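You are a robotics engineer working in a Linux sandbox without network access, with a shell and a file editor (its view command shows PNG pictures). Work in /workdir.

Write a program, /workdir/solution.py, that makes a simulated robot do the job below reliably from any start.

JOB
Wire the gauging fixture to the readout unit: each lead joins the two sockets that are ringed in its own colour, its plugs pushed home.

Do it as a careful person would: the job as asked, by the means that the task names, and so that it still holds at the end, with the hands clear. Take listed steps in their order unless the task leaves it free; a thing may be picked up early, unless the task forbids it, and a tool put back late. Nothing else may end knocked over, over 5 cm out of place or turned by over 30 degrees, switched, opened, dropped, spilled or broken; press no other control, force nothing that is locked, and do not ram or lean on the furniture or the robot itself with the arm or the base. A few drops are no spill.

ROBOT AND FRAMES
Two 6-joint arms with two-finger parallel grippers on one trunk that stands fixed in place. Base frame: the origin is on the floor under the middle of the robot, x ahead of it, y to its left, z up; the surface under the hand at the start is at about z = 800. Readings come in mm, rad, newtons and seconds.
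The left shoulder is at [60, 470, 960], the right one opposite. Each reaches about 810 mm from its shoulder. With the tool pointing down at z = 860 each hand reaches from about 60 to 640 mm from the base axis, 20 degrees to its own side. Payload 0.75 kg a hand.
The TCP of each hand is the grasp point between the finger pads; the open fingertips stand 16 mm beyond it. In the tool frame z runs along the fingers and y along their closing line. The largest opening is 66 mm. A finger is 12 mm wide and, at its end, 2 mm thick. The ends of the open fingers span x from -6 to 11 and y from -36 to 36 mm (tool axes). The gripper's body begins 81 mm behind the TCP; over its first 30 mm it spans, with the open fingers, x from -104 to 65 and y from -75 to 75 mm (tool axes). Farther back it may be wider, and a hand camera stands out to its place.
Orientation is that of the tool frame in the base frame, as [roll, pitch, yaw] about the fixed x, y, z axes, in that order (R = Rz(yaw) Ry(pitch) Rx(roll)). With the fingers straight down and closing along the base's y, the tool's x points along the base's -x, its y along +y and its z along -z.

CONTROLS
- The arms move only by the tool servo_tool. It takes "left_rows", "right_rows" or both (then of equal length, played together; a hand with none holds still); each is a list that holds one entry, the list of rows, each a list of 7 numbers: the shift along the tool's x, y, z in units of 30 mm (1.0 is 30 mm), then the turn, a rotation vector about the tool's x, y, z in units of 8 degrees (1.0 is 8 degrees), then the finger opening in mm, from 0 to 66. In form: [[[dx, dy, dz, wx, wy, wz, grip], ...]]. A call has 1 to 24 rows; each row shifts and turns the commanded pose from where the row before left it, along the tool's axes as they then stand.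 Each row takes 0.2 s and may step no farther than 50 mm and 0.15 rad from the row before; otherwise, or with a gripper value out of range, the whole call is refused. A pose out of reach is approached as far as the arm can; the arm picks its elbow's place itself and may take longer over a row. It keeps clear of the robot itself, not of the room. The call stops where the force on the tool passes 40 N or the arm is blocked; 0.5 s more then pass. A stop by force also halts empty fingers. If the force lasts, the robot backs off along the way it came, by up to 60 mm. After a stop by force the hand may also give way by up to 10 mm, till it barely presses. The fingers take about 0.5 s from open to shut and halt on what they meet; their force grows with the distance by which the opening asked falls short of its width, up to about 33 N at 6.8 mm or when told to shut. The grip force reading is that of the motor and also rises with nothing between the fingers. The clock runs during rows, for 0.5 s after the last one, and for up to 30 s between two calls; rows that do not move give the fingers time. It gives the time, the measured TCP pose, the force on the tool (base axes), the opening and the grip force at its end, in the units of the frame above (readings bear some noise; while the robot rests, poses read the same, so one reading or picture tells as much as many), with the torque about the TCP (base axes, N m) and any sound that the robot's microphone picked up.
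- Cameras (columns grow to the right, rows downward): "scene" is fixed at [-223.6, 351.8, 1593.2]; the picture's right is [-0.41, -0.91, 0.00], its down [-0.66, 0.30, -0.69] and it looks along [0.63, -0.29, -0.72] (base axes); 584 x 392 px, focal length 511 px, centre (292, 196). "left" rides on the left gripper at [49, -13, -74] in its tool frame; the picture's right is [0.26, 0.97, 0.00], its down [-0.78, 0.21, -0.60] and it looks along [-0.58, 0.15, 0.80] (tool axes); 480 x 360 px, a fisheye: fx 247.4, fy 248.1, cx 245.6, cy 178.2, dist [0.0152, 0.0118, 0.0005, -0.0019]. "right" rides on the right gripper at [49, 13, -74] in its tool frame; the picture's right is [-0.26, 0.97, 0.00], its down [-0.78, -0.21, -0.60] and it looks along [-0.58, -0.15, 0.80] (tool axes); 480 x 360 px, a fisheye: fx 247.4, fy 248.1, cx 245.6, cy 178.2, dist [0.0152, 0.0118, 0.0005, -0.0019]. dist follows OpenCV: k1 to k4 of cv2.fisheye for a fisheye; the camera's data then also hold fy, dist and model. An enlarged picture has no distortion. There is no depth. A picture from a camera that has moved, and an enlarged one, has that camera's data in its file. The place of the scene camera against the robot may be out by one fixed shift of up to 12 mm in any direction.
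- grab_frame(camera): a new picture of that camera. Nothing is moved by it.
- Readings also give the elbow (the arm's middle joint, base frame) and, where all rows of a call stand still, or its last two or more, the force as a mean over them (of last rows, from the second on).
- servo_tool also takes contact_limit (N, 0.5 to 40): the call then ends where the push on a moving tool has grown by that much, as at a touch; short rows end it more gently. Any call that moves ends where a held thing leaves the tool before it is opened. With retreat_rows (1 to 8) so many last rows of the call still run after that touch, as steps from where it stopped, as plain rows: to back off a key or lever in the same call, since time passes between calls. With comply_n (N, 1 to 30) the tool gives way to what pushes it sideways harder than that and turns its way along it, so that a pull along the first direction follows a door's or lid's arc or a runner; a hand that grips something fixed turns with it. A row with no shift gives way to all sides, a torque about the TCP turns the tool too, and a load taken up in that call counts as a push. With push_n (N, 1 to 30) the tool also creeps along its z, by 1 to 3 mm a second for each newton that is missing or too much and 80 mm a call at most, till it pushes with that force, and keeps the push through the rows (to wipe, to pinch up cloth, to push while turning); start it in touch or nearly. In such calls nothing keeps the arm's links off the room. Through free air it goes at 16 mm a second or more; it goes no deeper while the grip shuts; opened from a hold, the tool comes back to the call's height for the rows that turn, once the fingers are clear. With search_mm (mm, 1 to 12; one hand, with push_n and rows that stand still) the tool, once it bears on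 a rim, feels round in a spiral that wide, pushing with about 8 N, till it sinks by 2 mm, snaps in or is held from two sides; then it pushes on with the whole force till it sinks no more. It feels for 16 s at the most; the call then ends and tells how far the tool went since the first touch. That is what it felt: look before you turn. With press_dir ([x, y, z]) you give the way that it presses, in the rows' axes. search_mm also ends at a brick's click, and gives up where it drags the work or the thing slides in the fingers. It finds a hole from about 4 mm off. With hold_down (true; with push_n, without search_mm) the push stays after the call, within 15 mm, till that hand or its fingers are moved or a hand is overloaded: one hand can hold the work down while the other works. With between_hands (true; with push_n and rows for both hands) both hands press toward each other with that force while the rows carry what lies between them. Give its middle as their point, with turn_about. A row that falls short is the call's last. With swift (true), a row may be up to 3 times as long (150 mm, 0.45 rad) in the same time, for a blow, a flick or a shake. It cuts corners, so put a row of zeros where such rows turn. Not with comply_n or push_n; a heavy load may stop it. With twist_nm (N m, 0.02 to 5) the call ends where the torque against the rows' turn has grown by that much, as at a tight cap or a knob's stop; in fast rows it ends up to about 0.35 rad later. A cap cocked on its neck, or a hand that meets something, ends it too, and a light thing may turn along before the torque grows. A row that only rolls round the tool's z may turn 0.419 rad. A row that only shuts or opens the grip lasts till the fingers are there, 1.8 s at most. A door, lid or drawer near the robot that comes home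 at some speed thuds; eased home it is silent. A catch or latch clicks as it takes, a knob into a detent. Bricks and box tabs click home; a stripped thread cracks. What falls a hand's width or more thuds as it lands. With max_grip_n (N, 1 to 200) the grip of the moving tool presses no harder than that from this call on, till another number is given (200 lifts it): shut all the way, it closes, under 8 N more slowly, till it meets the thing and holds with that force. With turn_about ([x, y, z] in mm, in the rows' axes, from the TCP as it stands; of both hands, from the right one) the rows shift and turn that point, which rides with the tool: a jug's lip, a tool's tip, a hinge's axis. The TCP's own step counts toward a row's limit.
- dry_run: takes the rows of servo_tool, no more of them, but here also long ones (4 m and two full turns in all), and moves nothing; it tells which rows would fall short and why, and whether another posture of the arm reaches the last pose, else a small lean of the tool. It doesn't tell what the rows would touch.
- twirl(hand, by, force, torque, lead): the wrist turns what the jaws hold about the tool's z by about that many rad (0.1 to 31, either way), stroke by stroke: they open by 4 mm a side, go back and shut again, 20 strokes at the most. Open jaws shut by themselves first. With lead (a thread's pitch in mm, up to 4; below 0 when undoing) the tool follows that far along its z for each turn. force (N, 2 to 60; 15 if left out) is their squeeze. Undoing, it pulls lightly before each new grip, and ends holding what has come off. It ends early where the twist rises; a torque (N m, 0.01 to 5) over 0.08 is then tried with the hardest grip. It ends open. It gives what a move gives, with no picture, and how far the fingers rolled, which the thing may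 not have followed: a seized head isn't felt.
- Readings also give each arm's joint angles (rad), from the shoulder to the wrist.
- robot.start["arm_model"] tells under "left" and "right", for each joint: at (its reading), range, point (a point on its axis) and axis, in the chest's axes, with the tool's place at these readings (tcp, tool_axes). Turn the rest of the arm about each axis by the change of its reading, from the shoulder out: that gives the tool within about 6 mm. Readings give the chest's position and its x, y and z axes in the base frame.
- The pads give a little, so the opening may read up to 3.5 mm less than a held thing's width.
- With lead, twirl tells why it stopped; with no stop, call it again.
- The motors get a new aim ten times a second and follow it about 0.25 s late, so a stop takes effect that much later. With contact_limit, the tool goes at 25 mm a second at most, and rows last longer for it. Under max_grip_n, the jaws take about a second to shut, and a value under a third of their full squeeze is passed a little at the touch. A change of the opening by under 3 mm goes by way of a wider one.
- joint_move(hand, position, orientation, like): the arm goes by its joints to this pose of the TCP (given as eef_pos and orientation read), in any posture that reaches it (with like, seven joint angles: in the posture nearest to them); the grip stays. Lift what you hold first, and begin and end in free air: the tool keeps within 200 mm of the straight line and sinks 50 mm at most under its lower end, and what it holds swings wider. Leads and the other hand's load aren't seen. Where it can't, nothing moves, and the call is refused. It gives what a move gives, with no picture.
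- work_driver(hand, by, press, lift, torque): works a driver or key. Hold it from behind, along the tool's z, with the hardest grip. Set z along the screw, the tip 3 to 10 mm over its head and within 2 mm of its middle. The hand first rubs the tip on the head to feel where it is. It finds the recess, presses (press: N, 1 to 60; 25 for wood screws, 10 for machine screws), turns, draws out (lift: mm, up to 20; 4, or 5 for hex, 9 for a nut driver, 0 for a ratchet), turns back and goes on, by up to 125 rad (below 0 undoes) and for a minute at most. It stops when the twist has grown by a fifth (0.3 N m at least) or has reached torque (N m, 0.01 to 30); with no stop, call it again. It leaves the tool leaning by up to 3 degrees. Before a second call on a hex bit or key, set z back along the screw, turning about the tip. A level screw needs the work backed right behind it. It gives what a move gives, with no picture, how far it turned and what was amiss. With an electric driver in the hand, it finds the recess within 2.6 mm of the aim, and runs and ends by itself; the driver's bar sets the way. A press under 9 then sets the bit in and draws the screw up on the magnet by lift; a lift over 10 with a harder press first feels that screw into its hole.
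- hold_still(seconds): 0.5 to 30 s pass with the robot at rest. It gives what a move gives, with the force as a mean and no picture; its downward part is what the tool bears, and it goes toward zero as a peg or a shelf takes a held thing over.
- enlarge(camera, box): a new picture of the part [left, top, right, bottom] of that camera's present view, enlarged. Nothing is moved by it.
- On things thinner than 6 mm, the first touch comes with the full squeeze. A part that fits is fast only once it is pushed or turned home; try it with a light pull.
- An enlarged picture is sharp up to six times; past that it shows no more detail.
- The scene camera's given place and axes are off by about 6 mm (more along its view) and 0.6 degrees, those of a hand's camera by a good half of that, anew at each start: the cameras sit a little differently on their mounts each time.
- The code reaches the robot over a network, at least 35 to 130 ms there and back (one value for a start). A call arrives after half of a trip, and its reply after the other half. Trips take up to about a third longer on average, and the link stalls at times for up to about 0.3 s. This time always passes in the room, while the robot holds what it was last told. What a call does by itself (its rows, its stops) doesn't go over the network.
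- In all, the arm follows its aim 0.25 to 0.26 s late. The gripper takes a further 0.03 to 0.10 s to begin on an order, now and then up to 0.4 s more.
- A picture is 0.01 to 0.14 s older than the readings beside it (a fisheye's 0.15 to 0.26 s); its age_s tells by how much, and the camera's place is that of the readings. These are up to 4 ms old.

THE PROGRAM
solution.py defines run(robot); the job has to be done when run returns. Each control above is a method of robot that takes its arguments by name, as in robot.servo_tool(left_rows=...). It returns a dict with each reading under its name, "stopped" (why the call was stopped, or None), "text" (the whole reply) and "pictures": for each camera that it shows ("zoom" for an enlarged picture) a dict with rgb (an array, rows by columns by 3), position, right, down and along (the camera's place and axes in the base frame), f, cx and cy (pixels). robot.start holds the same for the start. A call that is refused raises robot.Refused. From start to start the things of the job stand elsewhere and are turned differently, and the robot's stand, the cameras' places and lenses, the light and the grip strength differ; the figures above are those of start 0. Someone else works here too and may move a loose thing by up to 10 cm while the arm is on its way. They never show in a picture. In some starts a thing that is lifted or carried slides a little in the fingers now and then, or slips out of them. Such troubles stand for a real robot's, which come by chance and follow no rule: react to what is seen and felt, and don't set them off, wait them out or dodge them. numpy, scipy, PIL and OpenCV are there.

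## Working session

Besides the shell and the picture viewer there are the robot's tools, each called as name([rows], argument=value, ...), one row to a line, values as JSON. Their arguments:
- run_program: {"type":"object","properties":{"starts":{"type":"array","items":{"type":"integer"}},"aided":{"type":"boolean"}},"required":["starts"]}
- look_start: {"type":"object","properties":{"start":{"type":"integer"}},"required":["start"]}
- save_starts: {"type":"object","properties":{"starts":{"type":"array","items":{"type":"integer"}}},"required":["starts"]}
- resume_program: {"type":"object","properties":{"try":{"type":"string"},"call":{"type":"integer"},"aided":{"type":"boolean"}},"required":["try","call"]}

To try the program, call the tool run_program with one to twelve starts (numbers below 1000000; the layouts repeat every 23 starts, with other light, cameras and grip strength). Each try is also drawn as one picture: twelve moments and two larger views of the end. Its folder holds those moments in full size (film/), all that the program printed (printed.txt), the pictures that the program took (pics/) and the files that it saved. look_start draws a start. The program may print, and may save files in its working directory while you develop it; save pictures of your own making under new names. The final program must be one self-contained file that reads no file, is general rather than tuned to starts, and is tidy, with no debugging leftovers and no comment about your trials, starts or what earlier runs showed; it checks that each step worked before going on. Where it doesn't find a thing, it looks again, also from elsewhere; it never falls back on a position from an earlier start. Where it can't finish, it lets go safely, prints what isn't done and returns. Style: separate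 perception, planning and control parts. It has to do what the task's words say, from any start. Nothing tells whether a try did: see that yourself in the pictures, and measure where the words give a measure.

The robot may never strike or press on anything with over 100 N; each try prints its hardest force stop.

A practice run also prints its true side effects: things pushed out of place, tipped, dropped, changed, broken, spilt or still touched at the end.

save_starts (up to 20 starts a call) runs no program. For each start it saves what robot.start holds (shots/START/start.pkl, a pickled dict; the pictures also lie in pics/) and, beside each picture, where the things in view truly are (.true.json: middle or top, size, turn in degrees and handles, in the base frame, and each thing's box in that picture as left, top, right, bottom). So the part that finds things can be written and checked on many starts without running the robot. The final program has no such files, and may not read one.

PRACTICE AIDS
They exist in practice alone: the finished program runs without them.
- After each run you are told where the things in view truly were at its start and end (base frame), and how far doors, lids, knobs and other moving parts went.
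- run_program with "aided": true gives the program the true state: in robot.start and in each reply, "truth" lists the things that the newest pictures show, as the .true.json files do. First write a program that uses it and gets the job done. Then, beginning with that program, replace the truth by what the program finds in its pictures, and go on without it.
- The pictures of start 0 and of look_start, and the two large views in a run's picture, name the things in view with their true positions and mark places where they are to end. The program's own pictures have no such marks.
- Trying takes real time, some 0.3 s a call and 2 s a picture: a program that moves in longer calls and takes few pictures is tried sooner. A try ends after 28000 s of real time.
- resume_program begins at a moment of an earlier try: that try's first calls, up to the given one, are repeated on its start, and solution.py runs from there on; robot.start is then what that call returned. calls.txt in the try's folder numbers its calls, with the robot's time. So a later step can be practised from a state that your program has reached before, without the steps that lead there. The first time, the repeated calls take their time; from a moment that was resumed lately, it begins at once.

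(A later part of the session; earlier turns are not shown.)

```bash
cd /workdir; cat src/10_geometry.py src/20_picture.py src/22_sockets.py
```

```text
"""Wires the gauging fixture to the readout unit with the four coloured leads.

The hand cameras find the ringed sockets, and the same sightings calibrate the arms. Then each
plug is found, picked up with its pin in view of the camera, measured in the fingers, lined up
with the socket of its colour, pushed home and checked.

Parts: geometry, perception, calibration, planning, control and the job. Units: mm, rad, N.
"""
import functools
import itertools
from dataclasses import dataclass, field

import cv2
import numpy as np
from scipy.optimize import least_squares, linear_sum_assignment
from scipy.spatial.transform import Rotation

# ======================================================================================
# Geometry
# ======================================================================================

HANDS = ("left", "right")
COLOURS = ("red", "yellow", "green", "blue")
UP = np.array([0.0, 0.0, 1.0])
TABLE_Z = 800.0

# A plug along its axis, measured from the face that meets the socket; the pin points to plus.
PLUG_RADIUS = 6.5
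PIN_LENGTH = 9.0
COLLAR_END, BAND_END, BARREL_END, BOOT_END = -1.8, -8.8, -26.0, -36.0
GRIP_AT, BOOT_MIDDLE = -16.0, -31.0
LEAD_LENGTH, CABLE_RADIUS = 450.0, 2.0

# Cross sections of a finger in the tool frame: z, the span in x, the span in y from its pad.
FINGER = ((15.7, (-2.5, 7.5), (0, 1.7)), (-20, (-15.2, 14.7), (3.5, 17.7)),
          (-35, (-20, 24), (5, 20)), (-50, (-26, 31), (7, 21)), (-66, (-26, 31), (7, 21)))

FINGERTIP = np.array([2.5, 0.0, 15.7])

# The rest of the hand as boxes in the tool frame: rail, camera, its bracket, motor and wrist.
HAND_BOXES = (((-18, -76, -105), (30, 76, -78)), ((45, -32, -100), (68, 32, -72)),
              ((-112, -22, -140), (-62, 22, -100)), ((-40, -40, -240), (40, 40, -105)))
CAMERA_PLACE, VIEW_ANGLE = np.array([49.0, 0.0, -74.0]), np.radians(13)

RING_RADIUS, SOCKET_PITCH = 14.0, 40.0
SOCKET_HEIGHT = {"fixture": 67.0, "readout": 29.5}

# Each device as boxes about the middle of its sockets; the large ones stand for what is behind and beside it.
DEVICE_BOXES = {
    "fixture": (((-16, -82, -67), (31, 82, 0)), ((-33, -92, -67), (48, 92, -59)),
                ((110, -130, -67), (400, 300, 90)), ((-300, 330, -67), (400, 900, 20))),
    "readout": (((0, -88, -30), (70, 88, 37.5)), ((110, -400, -30), (400, 140, 50)),
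                ((-300, -900, -30), (400, -360, 60)))}


def unit(v):
    v = np.asarray(v, float)
    return v / (np.linalg.norm(v, axis=-1, keepdims=True) + 1e-12)


def norm(v):
    return np.linalg.norm(v, axis=-1)


def rot(vector):
    return cv2.Rodrigues(np.asarray(vector, float))[0]


def rotvec(matrix):
    return Rotation.from_matrix(matrix).as_rotvec()


def frame(rotation, position):
    pose = np.eye(4)
    pose[:3, :3], pose[:3, 3] = rotation, position
    return pose


def inverse(pose):
    return frame(pose[:3, :3].T, -pose[:3, :3].T @ pose[:3, 3])


def apply(pose, points):
    return np.asarray(points, float) @ pose[:3, :3].T + pose[:3, 3]


def shifted(pose, shift):
    return frame(pose[:3, :3], pose[:3, 3] + shift)


def level(heading):
    """The horizontal unit vector(s) of a heading."""
    heading = np.asarray(heading, float)
    return np.stack([np.cos(heading), np.sin(heading), 0 * heading], -1)


def angle_between(a, b):
    return float(np.arccos(np.clip(unit(a) @ unit(b), -1, 1)))


def wrap(angle):
    return (angle + np.pi) % (2 * np.pi) - np.pi


def grid(*axes):
    """All combinations of the given values, one to a row."""
    return np.stack(np.meshgrid(*axes, indexing="ij"), -1).reshape(-1, len(axes))


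def finger_corners(width, side):
    """The four corners of each cross section of one finger, from its tip backward."""
    corners = np.array([grid(xs, ys, [z]) for z, xs, ys in FINGER])
    return (corners + [0, width / 2, 0]) * [1, side, 1]


@functools.lru_cache
def hand_points(opening):
    """Points all over the hand, in the tool frame."""
    fingers = [finger_corners(opening, side) for side in (-1, 1)]
    parts = [np.linspace(corners[:-1], corners[1:], 4).reshape(-1, 3) for corners in fingers]
    for low, high in HAND_BOXES:
        parts.append(grid(*[np.linspace(a, b, int((b - a) / 22) + 2) for a, b in zip(low, high)]))
    return np.concatenate(parts)


class Chain:
    """Kinematics of one arm, in terms of its six moving joints."""

    JOINTS = [0, 1, 3, 4, 5, 6]
    WEIGHT = np.array([1, 1, 1, 200, 200, 200.0])

    def __init__(self, start, hand):
        model = start["arm_model"][hand]
        chest = frame(np.array(start["chest axes"]).T, start["chest position"])
        self.home = np.array(model["at"])[self.JOINTS]
        self.points = apply(chest, np.array(model["point"])[self.JOINTS])
        self.axes = unit(np.array(model["axis"])[self.JOINTS] @ chest[:3, :3].T)
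        tool_axes = Rotation.from_matrix(np.array(model["tool_axes"]).T).as_matrix()
        self.tool = chest @ frame(tool_axes, model["tcp"])
        self.shoulder = self.points[1]

    def links(self, q):
        """The tool's pose, the joints' axes and a point on each."""
        turn, shift, axes, points = np.eye(3), np.zeros(3), [], []
        for axis, point, angle in zip(self.axes, self.points, q - self.home):
            axes.append(turn @ axis)
            points.append(turn @ point + shift)
            turn = turn @ rot(axis * angle)
            shift = points[-1] - turn @ point
        return frame(turn, shift) @ self.tool, np.array(axes), np.array(points)

    def pose(self, q):
        return self.links(q)[0]

    def jacobian(self, q):
        pose, axes, points = self.links(q)
        return pose, np.vstack([np.cross(axes, pose[:3, 3] - points).T, axes.T])

    def solve(self, goal, q):
        """Joint angles near q that give the goal pose, and how far they miss it."""
        q, miss = np.array(q, float), np.inf
        for _ in range(40):
            pose, jacobian = self.jacobian(q)
            turn = rotvec(goal[:3, :3] @ pose[:3, :3].T)
            error = np.r_[goal[:3, 3] - pose[:3, 3], turn] * self.WEIGHT
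            miss = norm(error)
            if miss < 0.005:
                break
            jacobian = jacobian * self.WEIGHT[:, None]
            damping = min(miss, 30.0) * 5 * np.eye(6)
            step = np.linalg.solve(jacobian.T @ jacobian + damping, jacobian.T @ error)
            q += step * min(1.0, 0.5 / np.abs(step).max())
        return q, miss

    def posture(self, goal):
        """The joint angles for a pose with the elbow up and the wrist bent forward, if any."""
        wrist = apply(goal @ inverse(self.tool), self.points[4]) - self.shoulder
        arm = norm(self.points[2] - self.shoulder) + norm(self.points[4] - self.points[2])
        if norm(wrist) > arm:
            return None
        q = np.array([np.arctan2(wrist[1], wrist[0]) * self.axes[0, 2], 0.2, 1.5, 0.0, 1.2, 0.0])
        q, miss = self.solve(goal, q)
        if wrap(q[4]) < 0:
            q = q * [1, 1, 1, 1, -1, 1] + [0, 0, 0, np.pi, 0, np.pi]
        return wrap(q) if miss < 0.1 else None


@dataclass
class Device:
    """The fixture (sockets on top) or the readout (sockets in front): a row of four sockets."""

    kind: str
    middle: np.ndarray
    yaw: float
    colours: tuple = ()

    @property
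    def row(self):
        return level(self.yaw + np.pi / 2)

    @property
    def inward(self):
        """The way that a plug goes in."""
        return -UP if self.kind == "fixture" else level(self.yaw)

    @property
    def sockets(self):
        return self.middle + np.outer((np.arange(4) - 1.5) * SOCKET_PITCH, self.row)

    def socket(self, colour):
        return self.sockets[self.colours.index(colour)]


@dataclass
class Plug:
    """A plug by the middle of its front face and the way that its pin points."""

    colour: str
    face: np.ndarray
    axis: np.ndarray
    score: float = 0.0

    def at(self, along):
        return self.face + np.multiply.outer(along, self.axis)

    def moved(self, pose):
        return Plug(self.colour, apply(pose, self.face), pose[:3, :3] @ self.axis, self.score)


# ======================================================================================
# Perception
# ======================================================================================

HUES = {"red": 3.0, "yellow": 50.0, "green": 132.0, "blue": 215.0}
TINTS = {"red": (1, -0.1), "yellow": (0.1, -1), "green": (-0.8, -0.6), "blue": (-0.75, 0.66)}


def stated_pose(shot):
    """The camera's pose as the robot states it."""
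    axes = np.array([shot["right"], shot["down"], shot["along"]]).T
    return frame(Rotation.from_matrix(axes).as_matrix(), shot["position"])


class Picture:
    """One picture with its lens and the best known pose of its camera."""

    def __init__(self, shot, pose, hand=None, joints=None):
        self.image = cv2.GaussianBlur(np.asarray(shot["rgb"], np.float32), (0, 0), 0.7)
        self.size = np.array(self.image.shape[1::-1])
        self.focal = np.array([shot["f"], shot.get("fy", shot["f"])], float)
        self.centre = np.array([shot["cx"], shot["cy"]], float) - 0.5
        self.dist = np.array(shot["dist"]) if shot.get("model") == "fisheye" else None
        self.shot, self.pose, self.hand, self.joints = shot, pose, hand, joints
        self.clear = np.ones(self.image.shape[:2], np.float32)
        self.brightness = self.image.max(-1)

    def paint(self):
        """How much of each colour the pixels show; in strong light, yellow burns out to white."""
        red, green, blue = np.moveaxis(self.image, -1, 0)
        warm = np.minimum(red, green)
        glare = 1.5 * np.maximum(warm + 40 - max(np.percentile(warm, 99.8), 200), 0)
        return {"red": red - green, "yellow": warm - blue + glare,
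                "green": green - (red + blue) / 2, "blue": blue - (red + green) / 2}

    def shades(self):
        """For each pixel: red over green, blue over green, the log of its light, and `clear`."""
        red, green, blue = np.moveaxis(self.image / (self.brightness[..., None] + 40), -1, 0)
        return np.dstack([red - green, blue - green, np.log(self.brightness + 20), self.clear])

    @property
    def eye(self):
        return self.pose[:3, 3]

    def _bend(self, angle):
        return np.polyval(np.r_[self.dist[::-1], 1.0], angle * angle)

    def project(self, points):
        """Pixels of points; those behind the camera land far outside of the picture."""
        local = (points - self.eye) @ self.pose[:3, :3]
        if self.dist is None:
            flat = local[..., :2] / np.maximum(local[..., 2:], 1e-3)
        else:
            radius = np.hypot(local[..., 0], local[..., 1]) + 1e-9
            angle = np.arctan2(radius, local[..., 2])
            stretch = np.where(angle < 1.15, angle * self._bend(angle), 50.0)
            flat = local[..., :2] * (stretch / radius)[..., None]
        return self.centre + self.focal * flat

    def rays(self, pixels):
        """Unit vectors through pixels, in the camera's axes."""
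        flat = (pixels - self.centre) / self.focal
        if self.dist is not None:
            radius = norm(flat)[..., None] + 1e-12
            angle = radius
            for _ in range(8):
                angle = radius / self._bend(angle)
            flat = flat * np.tan(np.minimum(angle, 1.5)) / radius
        return unit(np.concatenate([flat, np.ones_like(flat[..., :1])], -1))

    def inside(self, pixels, margin=0):
        return np.all((pixels >= margin) & (pixels <= self.size - 1 - margin), -1)

    def hide_fingers(self, tool, width):
        """Marks the pixels that the fingers cover as not clear."""
        for side in (-1, 1):
            corners = apply(tool, finger_corners(width, side))
            for near, far in zip(corners, corners[1:]):
                pixels = np.clip(self.project(np.linspace(near, far, 4)), -3000, 3000)
                cv2.fillConvexPoly(self.clear, cv2.convexHull(pixels.reshape(-1, 2).astype(int)), 0)

    def box_around(self, point, radius):
        """The square part of the picture that shows a point with its surroundings."""
        half = int(np.clip(self.focal[0] * radius / norm(point - self.eye), 30, 170))
        middle = np.clip(self.project(point), half, self.size - half).astype(int)
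        return [int(value) for value in np.r_[middle - half, middle + half]]

    def read(self, pixels, image=None):
        """The picture's values (or those of an image made from it) at pixels; 0 outside."""
        image = self.image if image is None else image
        flat = np.clip(pixels, -9, 9999).reshape(-1, 2).astype(np.float32)
        padded = np.pad(flat, ((0, -len(flat) % 1024), (0, 0))).reshape(-1, 1024, 2)
        values = cv2.remap(image, padded, None, cv2.INTER_LINEAR)
        return values.reshape(-1, *image.shape[2:])[:len(flat)].reshape(
            pixels.shape[:-1] + image.shape[2:])

    def sample(self, points, image=None):
        return self.read(self.project(points), image)

    def top_view(self, height):
        """A map of a level plane with cells of 1.5 mm: places, shades and how well they show."""
        xs, ys = (self.eye[k] + np.arange(-330, 330, 1.5) for k in (0, 1))
        places = grid(xs, ys, [height]).reshape(len(xs), len(ys), 3)
        shades = self.sample(places, self.shades)
        return places, shades, shades[..., 3] * (norm(places - self.eye) < 1.8 * (self.eye[2] - height))


def hue_and_saturation(rgb):
    hsv = cv2.cvtColor(np.asarray(rgb, np.float32).reshape(-1, 1, 3), cv2.COLOR_RGB2HSV)
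    hsv = hsv.reshape(np.shape(rgb))
    return hsv[..., 0], hsv[..., 1]


def hue_gap(hue, colour):
    return np.abs((hue - HUES[colour] + 180) % 360 - 180)


def name_tint(tint):
    """The lead's colour that a tint stands for; yellow is the one that burns out to white."""
    return "yellow" if norm(tint) < 0.11 else max(COLOURS, key=lambda colour: tint @ TINTS[colour])


def peaks(score, least, window):
    """Indices of the local maxima of a map, the highest first."""
    score = score.astype(np.float32)
    top = (score >= cv2.dilate(score, np.ones((window, window)))) & (score > least)
    return np.argwhere(top)[np.argsort(-score[top])]


def peak_offset(values, index):
    """The sub-sample place of the maximum at `index` in each row of values."""
    rows, index = np.arange(len(values)), np.clip(index, 1, values.shape[1] - 2)
    before, at, after = (values[rows, index + k] for k in (-1, 0, 1))
    return index + np.clip(0.5 * (after - before) / np.maximum(2 * at - before - after, 1e-6), -1, 1)


# ---------------------------------------------------------------- sockets

def face_directions(device, count):
    """Unit vectors all round, in the face that holds the device's sockets."""
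    turn = np.arange(count) * 2 * np.pi / count
    across = np.cross(device.inward, device.row)
    return np.outer(np.cos(turn), device.row) + np.outer(np.sin(turn), across)


def ring_likeness(picture, device, centres):
    """How much each place looks like a dark hole in an even ring, and that ring's colour."""
    around = face_directions(device, 10)
    ring = picture.sample(centres[..., None, :] + 9.5 * around)
    outer = picture.sample(centres[..., None, :] + 16.5 * around)
    colour = np.median(ring, -2)
    spread = np.median(norm(ring - colour[..., None, :]), -1)
    contrast = np.percentile(norm(outer - ring), 30, -1)
    bright = colour.max(-1)
    dark = 1 - picture.sample(centres).max(-1) / (bright + 1)
    likeness = np.clip(dark / 0.35, 0, 1) * contrast / (contrast + 2 * spread + 15)
    return likeness * (bright > 60), colour


def socket_is_empty(picture, device, colour):
    """Tells whether a socket's hole shows."""
    places = device.socket(colour) + np.r_[np.zeros((1, 3)), 1.5 * face_directions(device, 6)]
    return ring_likeness(picture, device, places)[0].max() > 0.45


def name_colours(samples):
    """Gives the four colours to four rings; also tells the worst misfit in degrees of hue."""
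    hue, saturation = hue_and_saturation(samples)
    cost = np.array([hue_gap(hue, c) for c in COLOURS]).T * np.minimum(saturation / 0.2, 1)[:, None]
    rows, columns = linear_sum_assignment(cost ** 2)
    if np.sort(saturation)[1] < 0.1:
        return None, np.inf
    return tuple(COLOURS[c] for c in columns), cost[rows, columns].max()


def looks_like_its_kind(picture, device):
    """The readout has a dark display beside its rings, where the fixture is plain."""
    beside = np.outer(np.arange(0, 28, 2), UP if device.kind == "readout" else level(device.yaw))
    midway = (device.sockets[1:] + device.sockets[:-1]) / 2
    strips = np.median(picture.sample(midway + beside[:, None], picture.brightness), 1)
    return (strips.min() < 0.78 * strips[0]) == (device.kind == "readout")


def find_device(picture, kind, table_z):
    """Searches a picture for a row of four differently ringed sockets at the device's height."""
    height = table_z + SOCKET_HEIGHT[kind]
    xs, ys = np.arange(280, 700, 2.0), picture.eye[1] + np.arange(-330, 330, 2.0)
    places = grid(xs, ys, [height]).reshape(len(xs), len(ys), 3)
    likeness, colour = ring_likeness(picture, Device(kind, places[0, 0], 0.0), places)
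    found = tuple(peaks(likeness, 0.15, 7)[:40].T)
    places, likeness, colour = places[found], likeness[found], colour[found]
    best, best_score = None, 1.0
    for first, last in itertools.permutations(range(len(places)), 2):
        span = places[last] - places[first]
        if abs(norm(span) / (3 * SOCKET_PITCH) - 1) > 0.2 or unit(span)[1] < 0.7:
            continue
        gaps = norm(np.linspace(places[first], places[last], 4)[:, None] - places)
        row = gaps.argmin(1)
        if gaps.min(1).max() > 6 or likeness[row].sum() < best_score:
            continue
        colours, misfit = name_colours(colour[row])
        device = Device(kind, places[row].mean(0), np.arctan2(-span[0], span[1]), colours)
        if misfit < 35 and looks_like_its_kind(picture, device):
            best, best_score = device, likeness[row].sum()
    return best


def track_row(picture, device, reach):
    """The device, shifted within its face and scaled about the camera to fit its rings."""
    across = np.cross(device.inward, device.row)
    steps = np.arange(-reach, reach + 1, 1.5)
    trials = grid(steps, steps, np.arange(-2, 3) * reach / 400, np.arange(-2, 3) * reach / 600)
    along = (np.arange(4) - 1.5) * SOCKET_PITCH
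    centres = (device.middle
               + (trials[:, :1] + (1 + trials[:, 2:3]) * along)[..., None] * device.row
               + (trials[:, 1:2] + trials[:, 3:] * along)[..., None] * across)
    steps = np.arange(-reach - 12, reach + 12.1, 1.0), np.arange(-reach - 75, reach + 75.1, 1.0)
    plane = grid(*steps).reshape(len(steps[0]), -1, 2)
    likeness, _ = ring_likeness(picture, device, device.middle + plane @ [across, device.row])
    cells = (centres - device.middle) @ np.array([device.row, across]).T - plane[0, 0, ::-1]
    scores = picture.read(cells, likeness.astype(np.float32))
    best = scores.sum(1).argmax()
    return centres[best], scores[best]


def measure_ring(picture, device, centre, colour, reach=3.0):
    """Fits a circle to the rim of the ring near `centre`: its middle and its covariance."""
    around = face_directions(device, 60)
    step = 0.25
    radii = np.arange(RING_RADIUS - reach - 2.5, RING_RADIUS + reach + 2.6, step)
    pixels = picture.project(centre + radii[:, None] * around[:, None])
    profile = picture.read(pixels)
    slope = norm(profile[:, 4:] - profile[:, :-4])
    radii = radii[2:-2]
    hue, saturation = hue_and_saturation(profile[:, np.maximum(np.arange(len(radii)) - 4, 0)])
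    pale = (saturation < 0.15) & (profile[:, :-4].max(-1) > 170)
    slope *= ((hue_gap(hue, colour) < 35) | pale) & picture.inside(pixels, 3).all(1)[:, None]
    flat = around @ np.array([around[0], around[15]]).T

    shifts = grid(*[np.arange(-reach, reach + 0.1, 0.5)] * 2)
    index = np.rint((RING_RADIUS + shifts @ flat.T - radii[0]) / step).astype(int)
    votes = np.minimum(slope, 30)[np.arange(60), np.clip(index, 0, len(radii) - 1)]
    shift = shifts[votes.sum(1).argmax()]

    near = np.abs(radii - (RING_RADIUS + flat @ shift)[:, None]) < 1.3
    index = (slope * near).argmax(1)
    edges = (radii[0] + step * peak_offset(slope, index))[:, None] * flat
    clear = slope[np.arange(60), index] > 8
    fit, weight = np.r_[shift, RING_RADIUS], clear * 1.0
    for _ in range(6):
        offsets = edges - fit[:2]
        misfit = norm(offsets) - fit[2]
        weight = clear / (1 + (misfit / 0.3) ** 2) ** 2
        design = np.c_[unit(offsets), np.ones(60)]
        normal = design.T @ (design * weight[:, None]) + np.diag([0.01, 0.01, 3.0])
        fit += np.linalg.solve(normal, design.T @ (weight * misfit) + [0, 0, 3 * (RING_RADIUS - fit[2])])
    if weight.sum() < 20 or abs(fit[2] - RING_RADIUS) > 0.8:
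        return None
    spread = np.sqrt(np.linalg.eigvalsh(np.linalg.inv(normal)[:2, :2])[-1])
    return centre + fit[0] * around[0] + fit[1] * around[15], spread


def sight_rings(picture, device, reach):
    """The rings that a picture shows: each one's number, ray from the camera and weight."""
    if (device.middle - picture.eye) @ device.inward < 0.12 * norm(device.middle - picture.eye):
        return []
    centres, scores = device.sockets, np.ones(4)
    if reach > 3:
        centres, scores = track_row(picture, device, reach)
        if np.sort(scores)[-2] < 0.2:
            return []
    sightings = []
    for number, (centre, colour) in enumerate(zip(centres, device.colours)):
        ring = measure_ring(picture, device, centre, colour)
        if ring is not None:
            ray = unit(ring[0] - picture.eye) @ picture.pose[:3, :3]
            sightings.append((number, ray, min(1.0, 0.25 / ring[1])))
    return sightings
```

```bash
cd /workdir; cat src/24_plugs.py src/30_calibration.py
```

```text
# ---------------------------------------------------------------- plugs

def plug_points(eye, face, axis, along, radius, turn):
    """Points on plugs; `turn` runs round each plug from the side that faces the eye."""
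    face, axis = face[..., None, :], axis[..., None, :]
    side = unit(np.cross(axis, eye - face))
    near = np.cross(side, axis)
    out = np.cos(turn)[:, None] * near + np.sin(turn)[:, None] * side
    return face + along[:, None] * axis + radius[:, None] * out


def plug_samples(picture, face, axis, along, radius, degrees):
    """A picture's shades at all combinations of these places on each plug."""
    pattern = grid(along, radius, np.radians(degrees)).T
    return picture.sample(plug_points(picture.eye, face, axis, *pattern), picture.shades)


def blackness(shades):
    """High for dark grey, lower for what is light or, like a shadow on the mat, coloured."""
    return -shades[..., 2] - 1.5 * norm(shades[..., :2])


def plug_likeness(picture, face, axis):
    """Scores plug poses, whatever the colour, by how pin, band, barrel and boot stand out."""
    look = functools.partial(plug_samples, picture, face, axis)
    flanks = look([-4, -9, -15, -22], [PLUG_RADIUS + 3], [-90, 90])
    shoulders, beside_pin = look([-31, -35], [7.0], [-90, 90]), look([5, 8], [6.0], [-90, 90])
    ground = np.median(np.concatenate([flanks, shoulders, beside_pin], -2), -2, keepdims=True)

    def unlike(shades):
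        change = shades - ground
        return norm(change[..., :2]) + 0.3 * np.maximum(change[..., 2], 0)

    def lowest(values, share):
        return np.sort(values, -1)[..., :round(share * values.shape[-1])].mean(-1)

    pin, band = look([3, 6], [2.5], [-20, 20]), look([-3.5, -7], [PLUG_RADIUS], [-40, 0, 40])
    barrel = look([-12, -18, -23.5], [PLUG_RADIUS], [-50, -20, 20, 50])
    boot, cable = look([-29.5, -32, -34], [3.0], [-25, 25]), look([-40], [-3, -1, 1, 3], [90])
    black, plain = blackness(boot).mean(-1), lowest(unlike(flanks), 0.6)
    cues = np.stack([(lowest(unlike(pin), 0.75) - lowest(unlike(beside_pin), 0.75)) / 0.1,
                     (lowest(unlike(band), 0.67) - plain) / 0.15,
                     (lowest(unlike(barrel), 0.85) - plain) / 0.06,
                     (black + lowest(-blackness(barrel), 0.5)) / 1.0,
                     (black - np.median(blackness(shoulders), -1)) / 0.8,
                     (black - blackness(cable).mean(-1)) / 0.6], -1).clip(0)
    clear = np.concatenate([pin, band, barrel, boot], -2)[..., 3].mean(-1) > 0.85
    return clear * np.prod(cues / (1 + cues), -1) ** (1 / 3)


def plug_colour(picture, face, axis):
    """The colour of a barrel, judged against its metal band."""
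    look = functools.partial(plug_samples, picture, face, axis)
    barrel = look([-13, -18, -23], [PLUG_RADIUS], np.arange(-60, 61, 20))
    band = look([-5.3], [PLUG_RADIUS], [-30, 0, 30])
    return name_tint(barrel.mean(0)[:2] - 0.5 * np.median(band, 0)[:2])


def outline_marks(eye, plug, held):
    """Marks on the borders of a plug's parts that show well from the eye.

    Each is: along, radius, turn (degrees), a step along and a step outward that lead into the
    part, and whether that part is the black boot. Fingers shade a held plug's flanks.
    """
    ahead = (eye - plug.face) @ plug.axis
    rim = np.degrees(np.arccos(PLUG_RADIUS / norm(np.cross(eye - plug.face, plug.axis))))
    arc = np.arange(-60, 61, 15)
    flanks = [-1.2, -9.6] if held else [-1.2, *np.arange(-23.5, -10, 2.2)]
    marks = [(s, PLUG_RADIUS, d, 0, -1, 0) for s in flanks for d in (-rim, rim)]
    marks += [(-25.4, 5.9, d, 0.7, -0.7, 0) for d in (-rim, rim)]
    marks += [(-0.35, 6.1, d, -0.7, -0.7, 0) for d in (-rim, rim)]
    marks += [(s, 4 + 0.17 * (s - BARREL_END), d, 0, -1, 1) for s in (-28, -31, -34) for d in (-rim, rim)]
    marks += [(0, 5.7, d, -1, 0, 0) for d in (arc[1:-1] if ahead < 0 else (-135, -120, 120, 135))]
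    marks += [(COLLAR_END, 6.6, d, 1, 0, 0) for d in arc]
    marks += [(BAND_END, 6.6, d, -1, 0, 0) for d in arc]
    marks += [(BARREL_END, 5.3 if ahead > BARREL_END else 4.0, d, 1, 0, 0) for d in arc[1:-1]]
    marks += [(BOOT_END, 2.3 if ahead > BOOT_END else 2.0, d, -1, 0, 0) for d in (-25, 0, 25)]
    return np.array(marks, float).T


def outline_pixels(picture, plug, marks, inward=0):
    along, radius = marks[0] + inward * marks[3], marks[1] + inward * marks[4]
    return picture.project(plug_points(picture.eye, plug.face, plug.axis, along, radius, np.radians(marks[2])))


def outline_edges(picture, plug, marks, reach):
    """The edges near a plug's outline: pixels, inward normals, pixels per mm, validity."""
    edge = outline_pixels(picture, plug, marks)
    normals = unit(outline_pixels(picture, plug, marks, 1) - edge)
    scale = picture.focal[0] / norm(plug.face - picture.eye)
    span = max(reach * scale, 1.5) + 1.5
    steps = np.linspace(-span, span, 2 * int(2 * span) + 1)
    pixels = edge[:, None] + steps[:, None] * normals[:, None]
    profile = np.where(marks[5][:, None], -0.6 * picture.read(pixels, picture.brightness),
                       picture.read(pixels, picture.paint[plug.colour]))
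    rise = profile[:, 4:] - profile[:, :-4]
    index = (rise * (1 - 0.4 * (steps[2:-2] / span) ** 2)).argmax(1)
    offset = steps[2] + peak_offset(rise, index) * (steps[1] - steps[0])
    valid = (rise.max(1) > 6) & (index > 0) & (index < rise.shape[1] - 1) & picture.inside(edge, span)
    return edge + offset[:, None] * normals, normals, scale, valid


def fit_plug(picture, start, expected, up, spreads, held=False):
    """Fits a plug's outline to a picture, beginning at `start`.

    `spreads` tell how far it may be from `expected`: along its axis, sideways and toward `up`
    (mm), and turned sideways and upward (rad). The score is the share of edges that fit.
    """
    side = unit(np.cross(up, expected.axis))
    basis = np.array([expected.axis, side, np.cross(expected.axis, side)])
    middle, spreads = BARREL_END / 2, np.array(spreads, float)

    def plug_of(values):
        axis = unit(expected.axis + np.tan(values[3:]) @ basis[1:])
        return Plug(start.colour, expected.at(middle) + values[:3] @ basis - middle * axis, axis)

    def misfits(values):
        return ((outline_pixels(picture, plug_of(values), marks) - edges) * normals).sum(1)

    turned = basis @ start.axis
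    values = np.r_[basis @ (start.at(middle) - expected.at(middle)), np.arctan2(turned[1:], turned[0])]
    for reach in (1.6, 1.2, 0.8, 0.5):
        marks = outline_marks(picture.eye, plug_of(values), held)
        edges, normals, scale, valid = outline_edges(picture, plug_of(values), marks, reach)
        noise = 0.3 + 0.07 * scale
        for _ in range(3):
            base = misfits(values)
            slopes = np.array([(misfits(values + step) - base) * 1e3 for step in np.eye(5) * 1e-3]).T
            weights = valid / (1 + (base / (0.4 + 0.4 * reach * scale)) ** 2) ** 2 / noise ** 2
            normal = slopes.T @ (slopes * weights[:, None]) + np.diag(spreads ** -2)
            values = values - np.linalg.solve(normal, slopes.T @ (weights * base) + values / spreads ** 2)
    plug = plug_of(values)
    plug.score = float(np.mean(valid & (np.abs(misfits(values)) < 0.5 + 0.25 * scale)))
    return plug


def plug_with_boot(picture, place):
    """The plug that fits best with its boot near a dark spot on the table, if any does."""
    trials = grid([-2, 0, 2], [-2, 0, 2], np.arange(0, 2 * np.pi, 0.09))
    axes = level(trials[:, 2])
    faces = place + trials * [1, 1, 0] - BOOT_MIDDLE * axes
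    likeness = plug_likeness(picture, faces, axes)
    if likeness.max() < 0.2:
        return None
    face, axis = faces[likeness.argmax()], axes[likeness.argmax()]
    best = guess = Plug(plug_colour(picture, face, axis), face, axis)
    for turn, pivot in [(0, 0), *grid([0.1, -0.1], [BOOT_MIDDLE, BAND_END]), (0.2, GRIP_AT), (-0.2, GRIP_AT)]:
        axis = rot(turn * UP) @ guess.axis
        start = Plug(guess.colour, guess.at(pivot) - pivot * axis, axis)
        plug = fit_plug(picture, start, start, UP, [5, 5, 0.4, 0.3, 0.02])
        best = max(best, plug, key=lambda plug: plug.score)
        if best.score > 0.78:
            break
    return best if best.score > 0.42 and plug_colour(picture, best.face, best.axis) == best.colour else None


def find_lying_plugs(picture, floor):
    """The plugs that a picture shows lying at the height of a floor, the surest first."""
    places, shades, clear = picture.top_view(floor + PLUG_RADIUS)
    disc = cv2.getStructuringElement(cv2.MORPH_ELLIPSE, (11, 11))
    dark = cv2.morphologyEx(blackness(shades), cv2.MORPH_TOPHAT, disc)
    spots = peaks(cv2.GaussianBlur(dark * clear, (0, 0), 1.2), 0.25, 5)[:80]
    plugs = [plug_with_boot(picture, place) for place in places[tuple(spots.T)]]
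    plugs = sorted(filter(None, plugs), key=lambda plug: -plug.score)
    return [plug for k, plug in enumerate(plugs)
            if all(norm(plug.at(GRIP_AT) - other.at(GRIP_AT)) > 10 for other in plugs[:k])]


def find_cable(picture, floor, colour):
    """Straight bits of a lead's cable that lie on the green mat: each one's place and direction."""
    places, shades, clear = picture.top_view(floor + CABLE_RADIUS)
    mat = np.percentile((shades[..., :2] @ TINTS["green"])[clear > 0.5], 70)
    disc = cv2.getStructuringElement(cv2.MORPH_ELLIPSE, (7, 7))
    ridges = cv2.morphologyEx(np.float32(shades[..., :2] @ TINTS[colour]), cv2.MORPH_TOPHAT, disc)
    ways = level(np.radians(np.arange(0, 180, 7.5)))
    pattern = grid([-12, -6, 0, 6, 12], [-7, 0, 7]) @ np.stack([ways, np.cross(UP, ways)], 1)
    bits = []
    for place in places[tuple(peaks(cv2.GaussianBlur(ridges * clear, (0, 0), 1), 0.025, 3)[:400].T)]:
        samples = picture.sample(place + pattern, picture.shades).reshape(len(ways), 5, 3, 4)
        middle, sides = samples[:, :, 1, :2], samples[:, :, ::2, :2]
        contrast = ((middle[:, :, None] - sides) @ TINTS[colour]).min((1, 2))
        contrast *= ((sides @ TINTS["green"]).min((1, 2)) > 0.55 * mat) & (samples[..., 3].min((1, 2)) > 0.5)
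        best = contrast.argmax()
        if contrast[best] > 0.04 and name_tint(middle[best].mean(0)) == colour:
            bits.append((place, ways[best]))
    return bits


def find_held_plug(picture, tool, expected):
    """The plug between the fingers, in the tool frame; it may have slid or swung there."""
    trials = grid(np.arange(-12, 12.1, 2), [-2, 0, 2], np.radians(np.arange(-32, 33, 8)))
    best = expected
    for slide, rise, swing in trials[np.argsort(norm(trials * [1, 1.5, 15]))]:
        axis = rot([0, swing, 0]) @ unit(expected.axis * [1, 0, 1])
        middle = expected.at(BARREL_END / 2) * [1, 0, 1] - rise * UP
        start = Plug(expected.colour, middle + (slide - BARREL_END / 2) * axis, axis).moved(tool)
        plug = fit_plug(picture, start, start, -tool[:3, 2], [5, 2, 4, 0.05, 0.3], held=True)
        if best is expected or plug.score > best.score:
            best = plug.moved(inverse(tool))
        if best.score > 0.8:
            break
    return best


def find_socketed_plug(picture, device, colour):
    """The plug of that colour as it fits best in line with its socket."""
    home = Plug(colour, device.socket(colour), device.inward)
    starts = [Plug(colour, home.at(-gap), home.axis) for gap in np.arange(0, 10, 1.5)]
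    plugs = [fit_plug(picture, start, start, picture.eye - home.face, [5, 1.5, 0.3, 0.05, 0.02])
             for start in starts]
    return max(plugs, key=lambda plug: plug.score)


# ---------------------------------------------------------------- fingers

def sight_fingers(picture, width):
    """Finds the fingers' outline in a picture whose pose is given in the tool frame.

    Gives points on the fingers and, for each, the normal of the plane of sight that holds it.
    """
    points, ahead, outward = [], [], []
    for side in (-1, 1):
        corners = finger_corners(width, side)[:2].reshape(-1, 3)
        pixels = picture.project(corners)
        hull = cv2.convexHull(pixels.astype(np.float32), returnPoints=False)[:, 0]
        for a, b in zip(hull, np.roll(hull, -1)):
            line = corners[b] - corners[a]
            if min(a, b) < 4 and norm(line) > 5:
                normal = unit(pixels[b] - pixels[a]) @ [[0, -1], [1, 0]]
                for share in np.linspace(0.08, 0.92, 14):
                    if (corners[a] + share * line)[2] > -8:
                        points.append(corners[a] + share * line)
                        ahead.append(points[-1] + unit(line))
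                        outward.append(normal * np.sign(normal @ (pixels[a] - pixels.mean(0))))
    points, ahead, outward = np.array(points), np.array(ahead), np.array(outward)
    light = np.log(picture.image[..., 1] + 20)

    shift = np.zeros(3)
    for step, count in ((1.5, 8), (0.5, 3)):
        steps = np.arange(-count, count + 1) * step
        shifts = shift + grid(steps, steps, steps * 1.4) @ picture.pose[:3, :3].T
        pixels = picture.project(points + shifts[:, None])
        gap = outward * step * 5
        rise = picture.read(pixels + gap, light) - picture.read(pixels - gap, light)
        shift = shifts[(np.clip(rise, -0.5, 0.6) * picture.inside(pixels, 9)).sum(1).argmax()]

    pixels, steps = picture.project(points + shift), np.arange(-6, 6.1, 0.5)
    profile = picture.read(pixels[:, None] + steps[:, None] * outward[:, None])[..., 1]
    rise = profile[:, 4:] - profile[:, :-4]
    found = (rise.max(1) > 15) & picture.inside(pixels, 8)
    edges = pixels + (steps[2] + 0.5 * peak_offset(rise, rise.argmax(1)))[:, None] * outward
    along = edges + picture.project(ahead + shift) - pixels
    return points[found], unit(np.cross(picture.rays(edges), picture.rays(along)))[found]


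# ======================================================================================
# Calibration
# ======================================================================================

class Calibration:
    """Joint offsets, hand and camera mounts, table height and the devices' places, as sighted.

    A sighting is a ray from a hand camera to the middle of a ring or to a finger's edge.
    """

    ARM_SPREAD = np.r_[np.radians([1, 1, 1, 3, 3, 3]),            # joints
                       [5.0, 5.0, 5.0], np.radians([0.4] * 3),    # camera on the hand
                       [2.5, 2.5, 1.5], np.radians([1.1] * 3)]    # hand on the wrist
    DEVICE_SPREAD = np.array([60.0, 60.0, 1.0, 0.2])
    TABLE_SPREAD = np.array([3.0])

    def __init__(self, start):
        self.chains = {hand: Chain(start, hand) for hand in HANDS}
        self.stated_mounts = {
            hand: inverse(read_pose(start, hand)) @ stated_pose(start["pictures"][hand])
            for hand in HANDS}
        self.spreads = {"left": self.ARM_SPREAD, "right": self.ARM_SPREAD, "table": self.TABLE_SPREAD}
        self.values = {name: np.zeros(len(spread)) for name, spread in self.spreads.items()}
        self.first_seen, self.ring_sightings, self.finger_sightings = {}, [], {}

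    @property
    def table_z(self):
        return TABLE_Z + self.values["table"][0]

    def offsets(self, hand):
        return self.values[hand][:6]

    def mount(self, hand):
        values = self.values[hand]
        return self.stated_mounts[hand] @ frame(rot(values[9:12]), values[6:9])

    def wrist(self, hand):
        """The true tool frame within the one that the joints give."""
        return frame(rot(self.values[hand][15:]), self.values[hand][12:15])

    def tool_pose(self, hand, joints):
        return self.chains[hand].pose(joints + self.offsets(hand)) @ self.wrist(hand)

    def camera_pose(self, hand, joints):
        return self.tool_pose(hand, joints) @ self.mount(hand)

    def path_through(self, hand, joints, poses):
        """The joint angles that take the tool through poses, beginning near the given ones."""
        path = [joints + self.offsets(hand)]
        for pose in poses:
            path.append(self.chains[hand].solve(pose @ inverse(self.wrist(hand)), path[-1])[0])
        return [q - self.offsets(hand) for q in path[1:]]

    def posture(self, hand, pose):
        joints = self.chains[hand].posture(pose @ inverse(self.wrist(hand)))
        return None if joints is None else joints - self.offsets(hand)

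    def device(self, kind):
        first, values = self.first_seen[kind], self.values[kind]
        middle = first.middle + values[:3]
        middle[2] = self.table_z + SOCKET_HEIGHT[kind] + values[2]
        return Device(kind, middle, first.yaw + values[3], first.colours)

    def add_device(self, device):
        self.first_seen[device.kind] = device
        self.values[device.kind], self.spreads[device.kind] = np.zeros(4), self.DEVICE_SPREAD

    def add_rings(self, picture, kind, sightings):
        if len(sightings) >= 2:
            numbers, rays, weights = map(np.array, zip(*sightings))
            self.ring_sightings.append((picture.hand, picture.joints, kind, numbers, rays, weights))

    def learn(self, pictures, kind, opening):
        """Fits to one hand's pictures of a device; tells how many of them agree with the fit."""
        hand, others = pictures[0].hand, self.ring_sightings
        blend = dict(pictures[0].shot, rgb=np.mean([picture.shot["rgb"] for picture in pictures], 0))
        self.finger_sightings[hand] = sight_fingers(Picture(blend, self.stated_mounts[hand]), opening)
        for reach in (None, 8, 3):
            self.ring_sightings = list(others)
            for picture in pictures:
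                picture.pose = self.camera_pose(hand, picture.joints)
                device = self.device(kind) if reach else find_device(picture, kind, self.table_z)
                if device and device.colours == self.first_seen[kind].colours:
                    self.add_rings(picture, kind, sight_rings(picture, device, reach or 12))
            misfit = self.fit()
        return len(self.ring_sightings) - len(others) if misfit < 1.5 else 0

    def _misfits(self):
        """All misfits, in units of their expected size."""
        misfits = []
        sockets = {kind: self.device(kind).sockets for kind in self.first_seen}
        for hand, joints, kind, numbers, rays, weights in self.ring_sightings:
            local = apply(inverse(self.camera_pose(hand, joints)), sockets[kind][numbers])
            expected = 0.25 / norm(local) + 0.001
            misfits.append(((unit(local) - rays) * (weights / expected)[:, None]).ravel())
        for hand, (points, normals) in self.finger_sightings.items():
            local = apply(inverse(self.mount(hand)), points)
            misfits.append((local * normals).sum(1) / 0.3)
        return np.concatenate(misfits)

    def fit(self):
        """Refits all values and updates nothing else; returns the typical misfit."""
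        names = list(self.values)
        spreads = np.concatenate([self.spreads[name] for name in names])
        cuts = np.cumsum([len(self.values[name]) for name in names])[:-1]

        def misfits(scaled):
            self.values = dict(zip(names, np.split(scaled * spreads, cuts)))
            return self._misfits()

        scaled = np.concatenate([self.values[name] for name in names]) / spreads
        for scale in (30.0, 6.0, 2.0):
            base = misfits(scaled)
            slopes = np.array([(misfits(scaled + 1e-3 * step) - base) / 1e-3
                               for step in np.eye(len(scaled))]).T
            step = np.zeros(len(scaled))
            for _ in range(6):
                weights = 1 / (1 + ((base + slopes @ step) / scale) ** 2) if step.any() else 1.0
                weighted = slopes.T * weights
                step = np.linalg.solve(weighted @ slopes + np.eye(len(scaled)), -weighted @ base - scaled)
            scaled = scaled + step
        return float(np.sqrt(np.mean(np.minimum(misfits(scaled) ** 2, 25))))


def read_pose(reply, hand):
    turn = Rotation.from_euler("xyz", reply[hand + "_orientation"]).as_matrix()
    return frame(turn, reply[hand + "_eef_pos"])
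```

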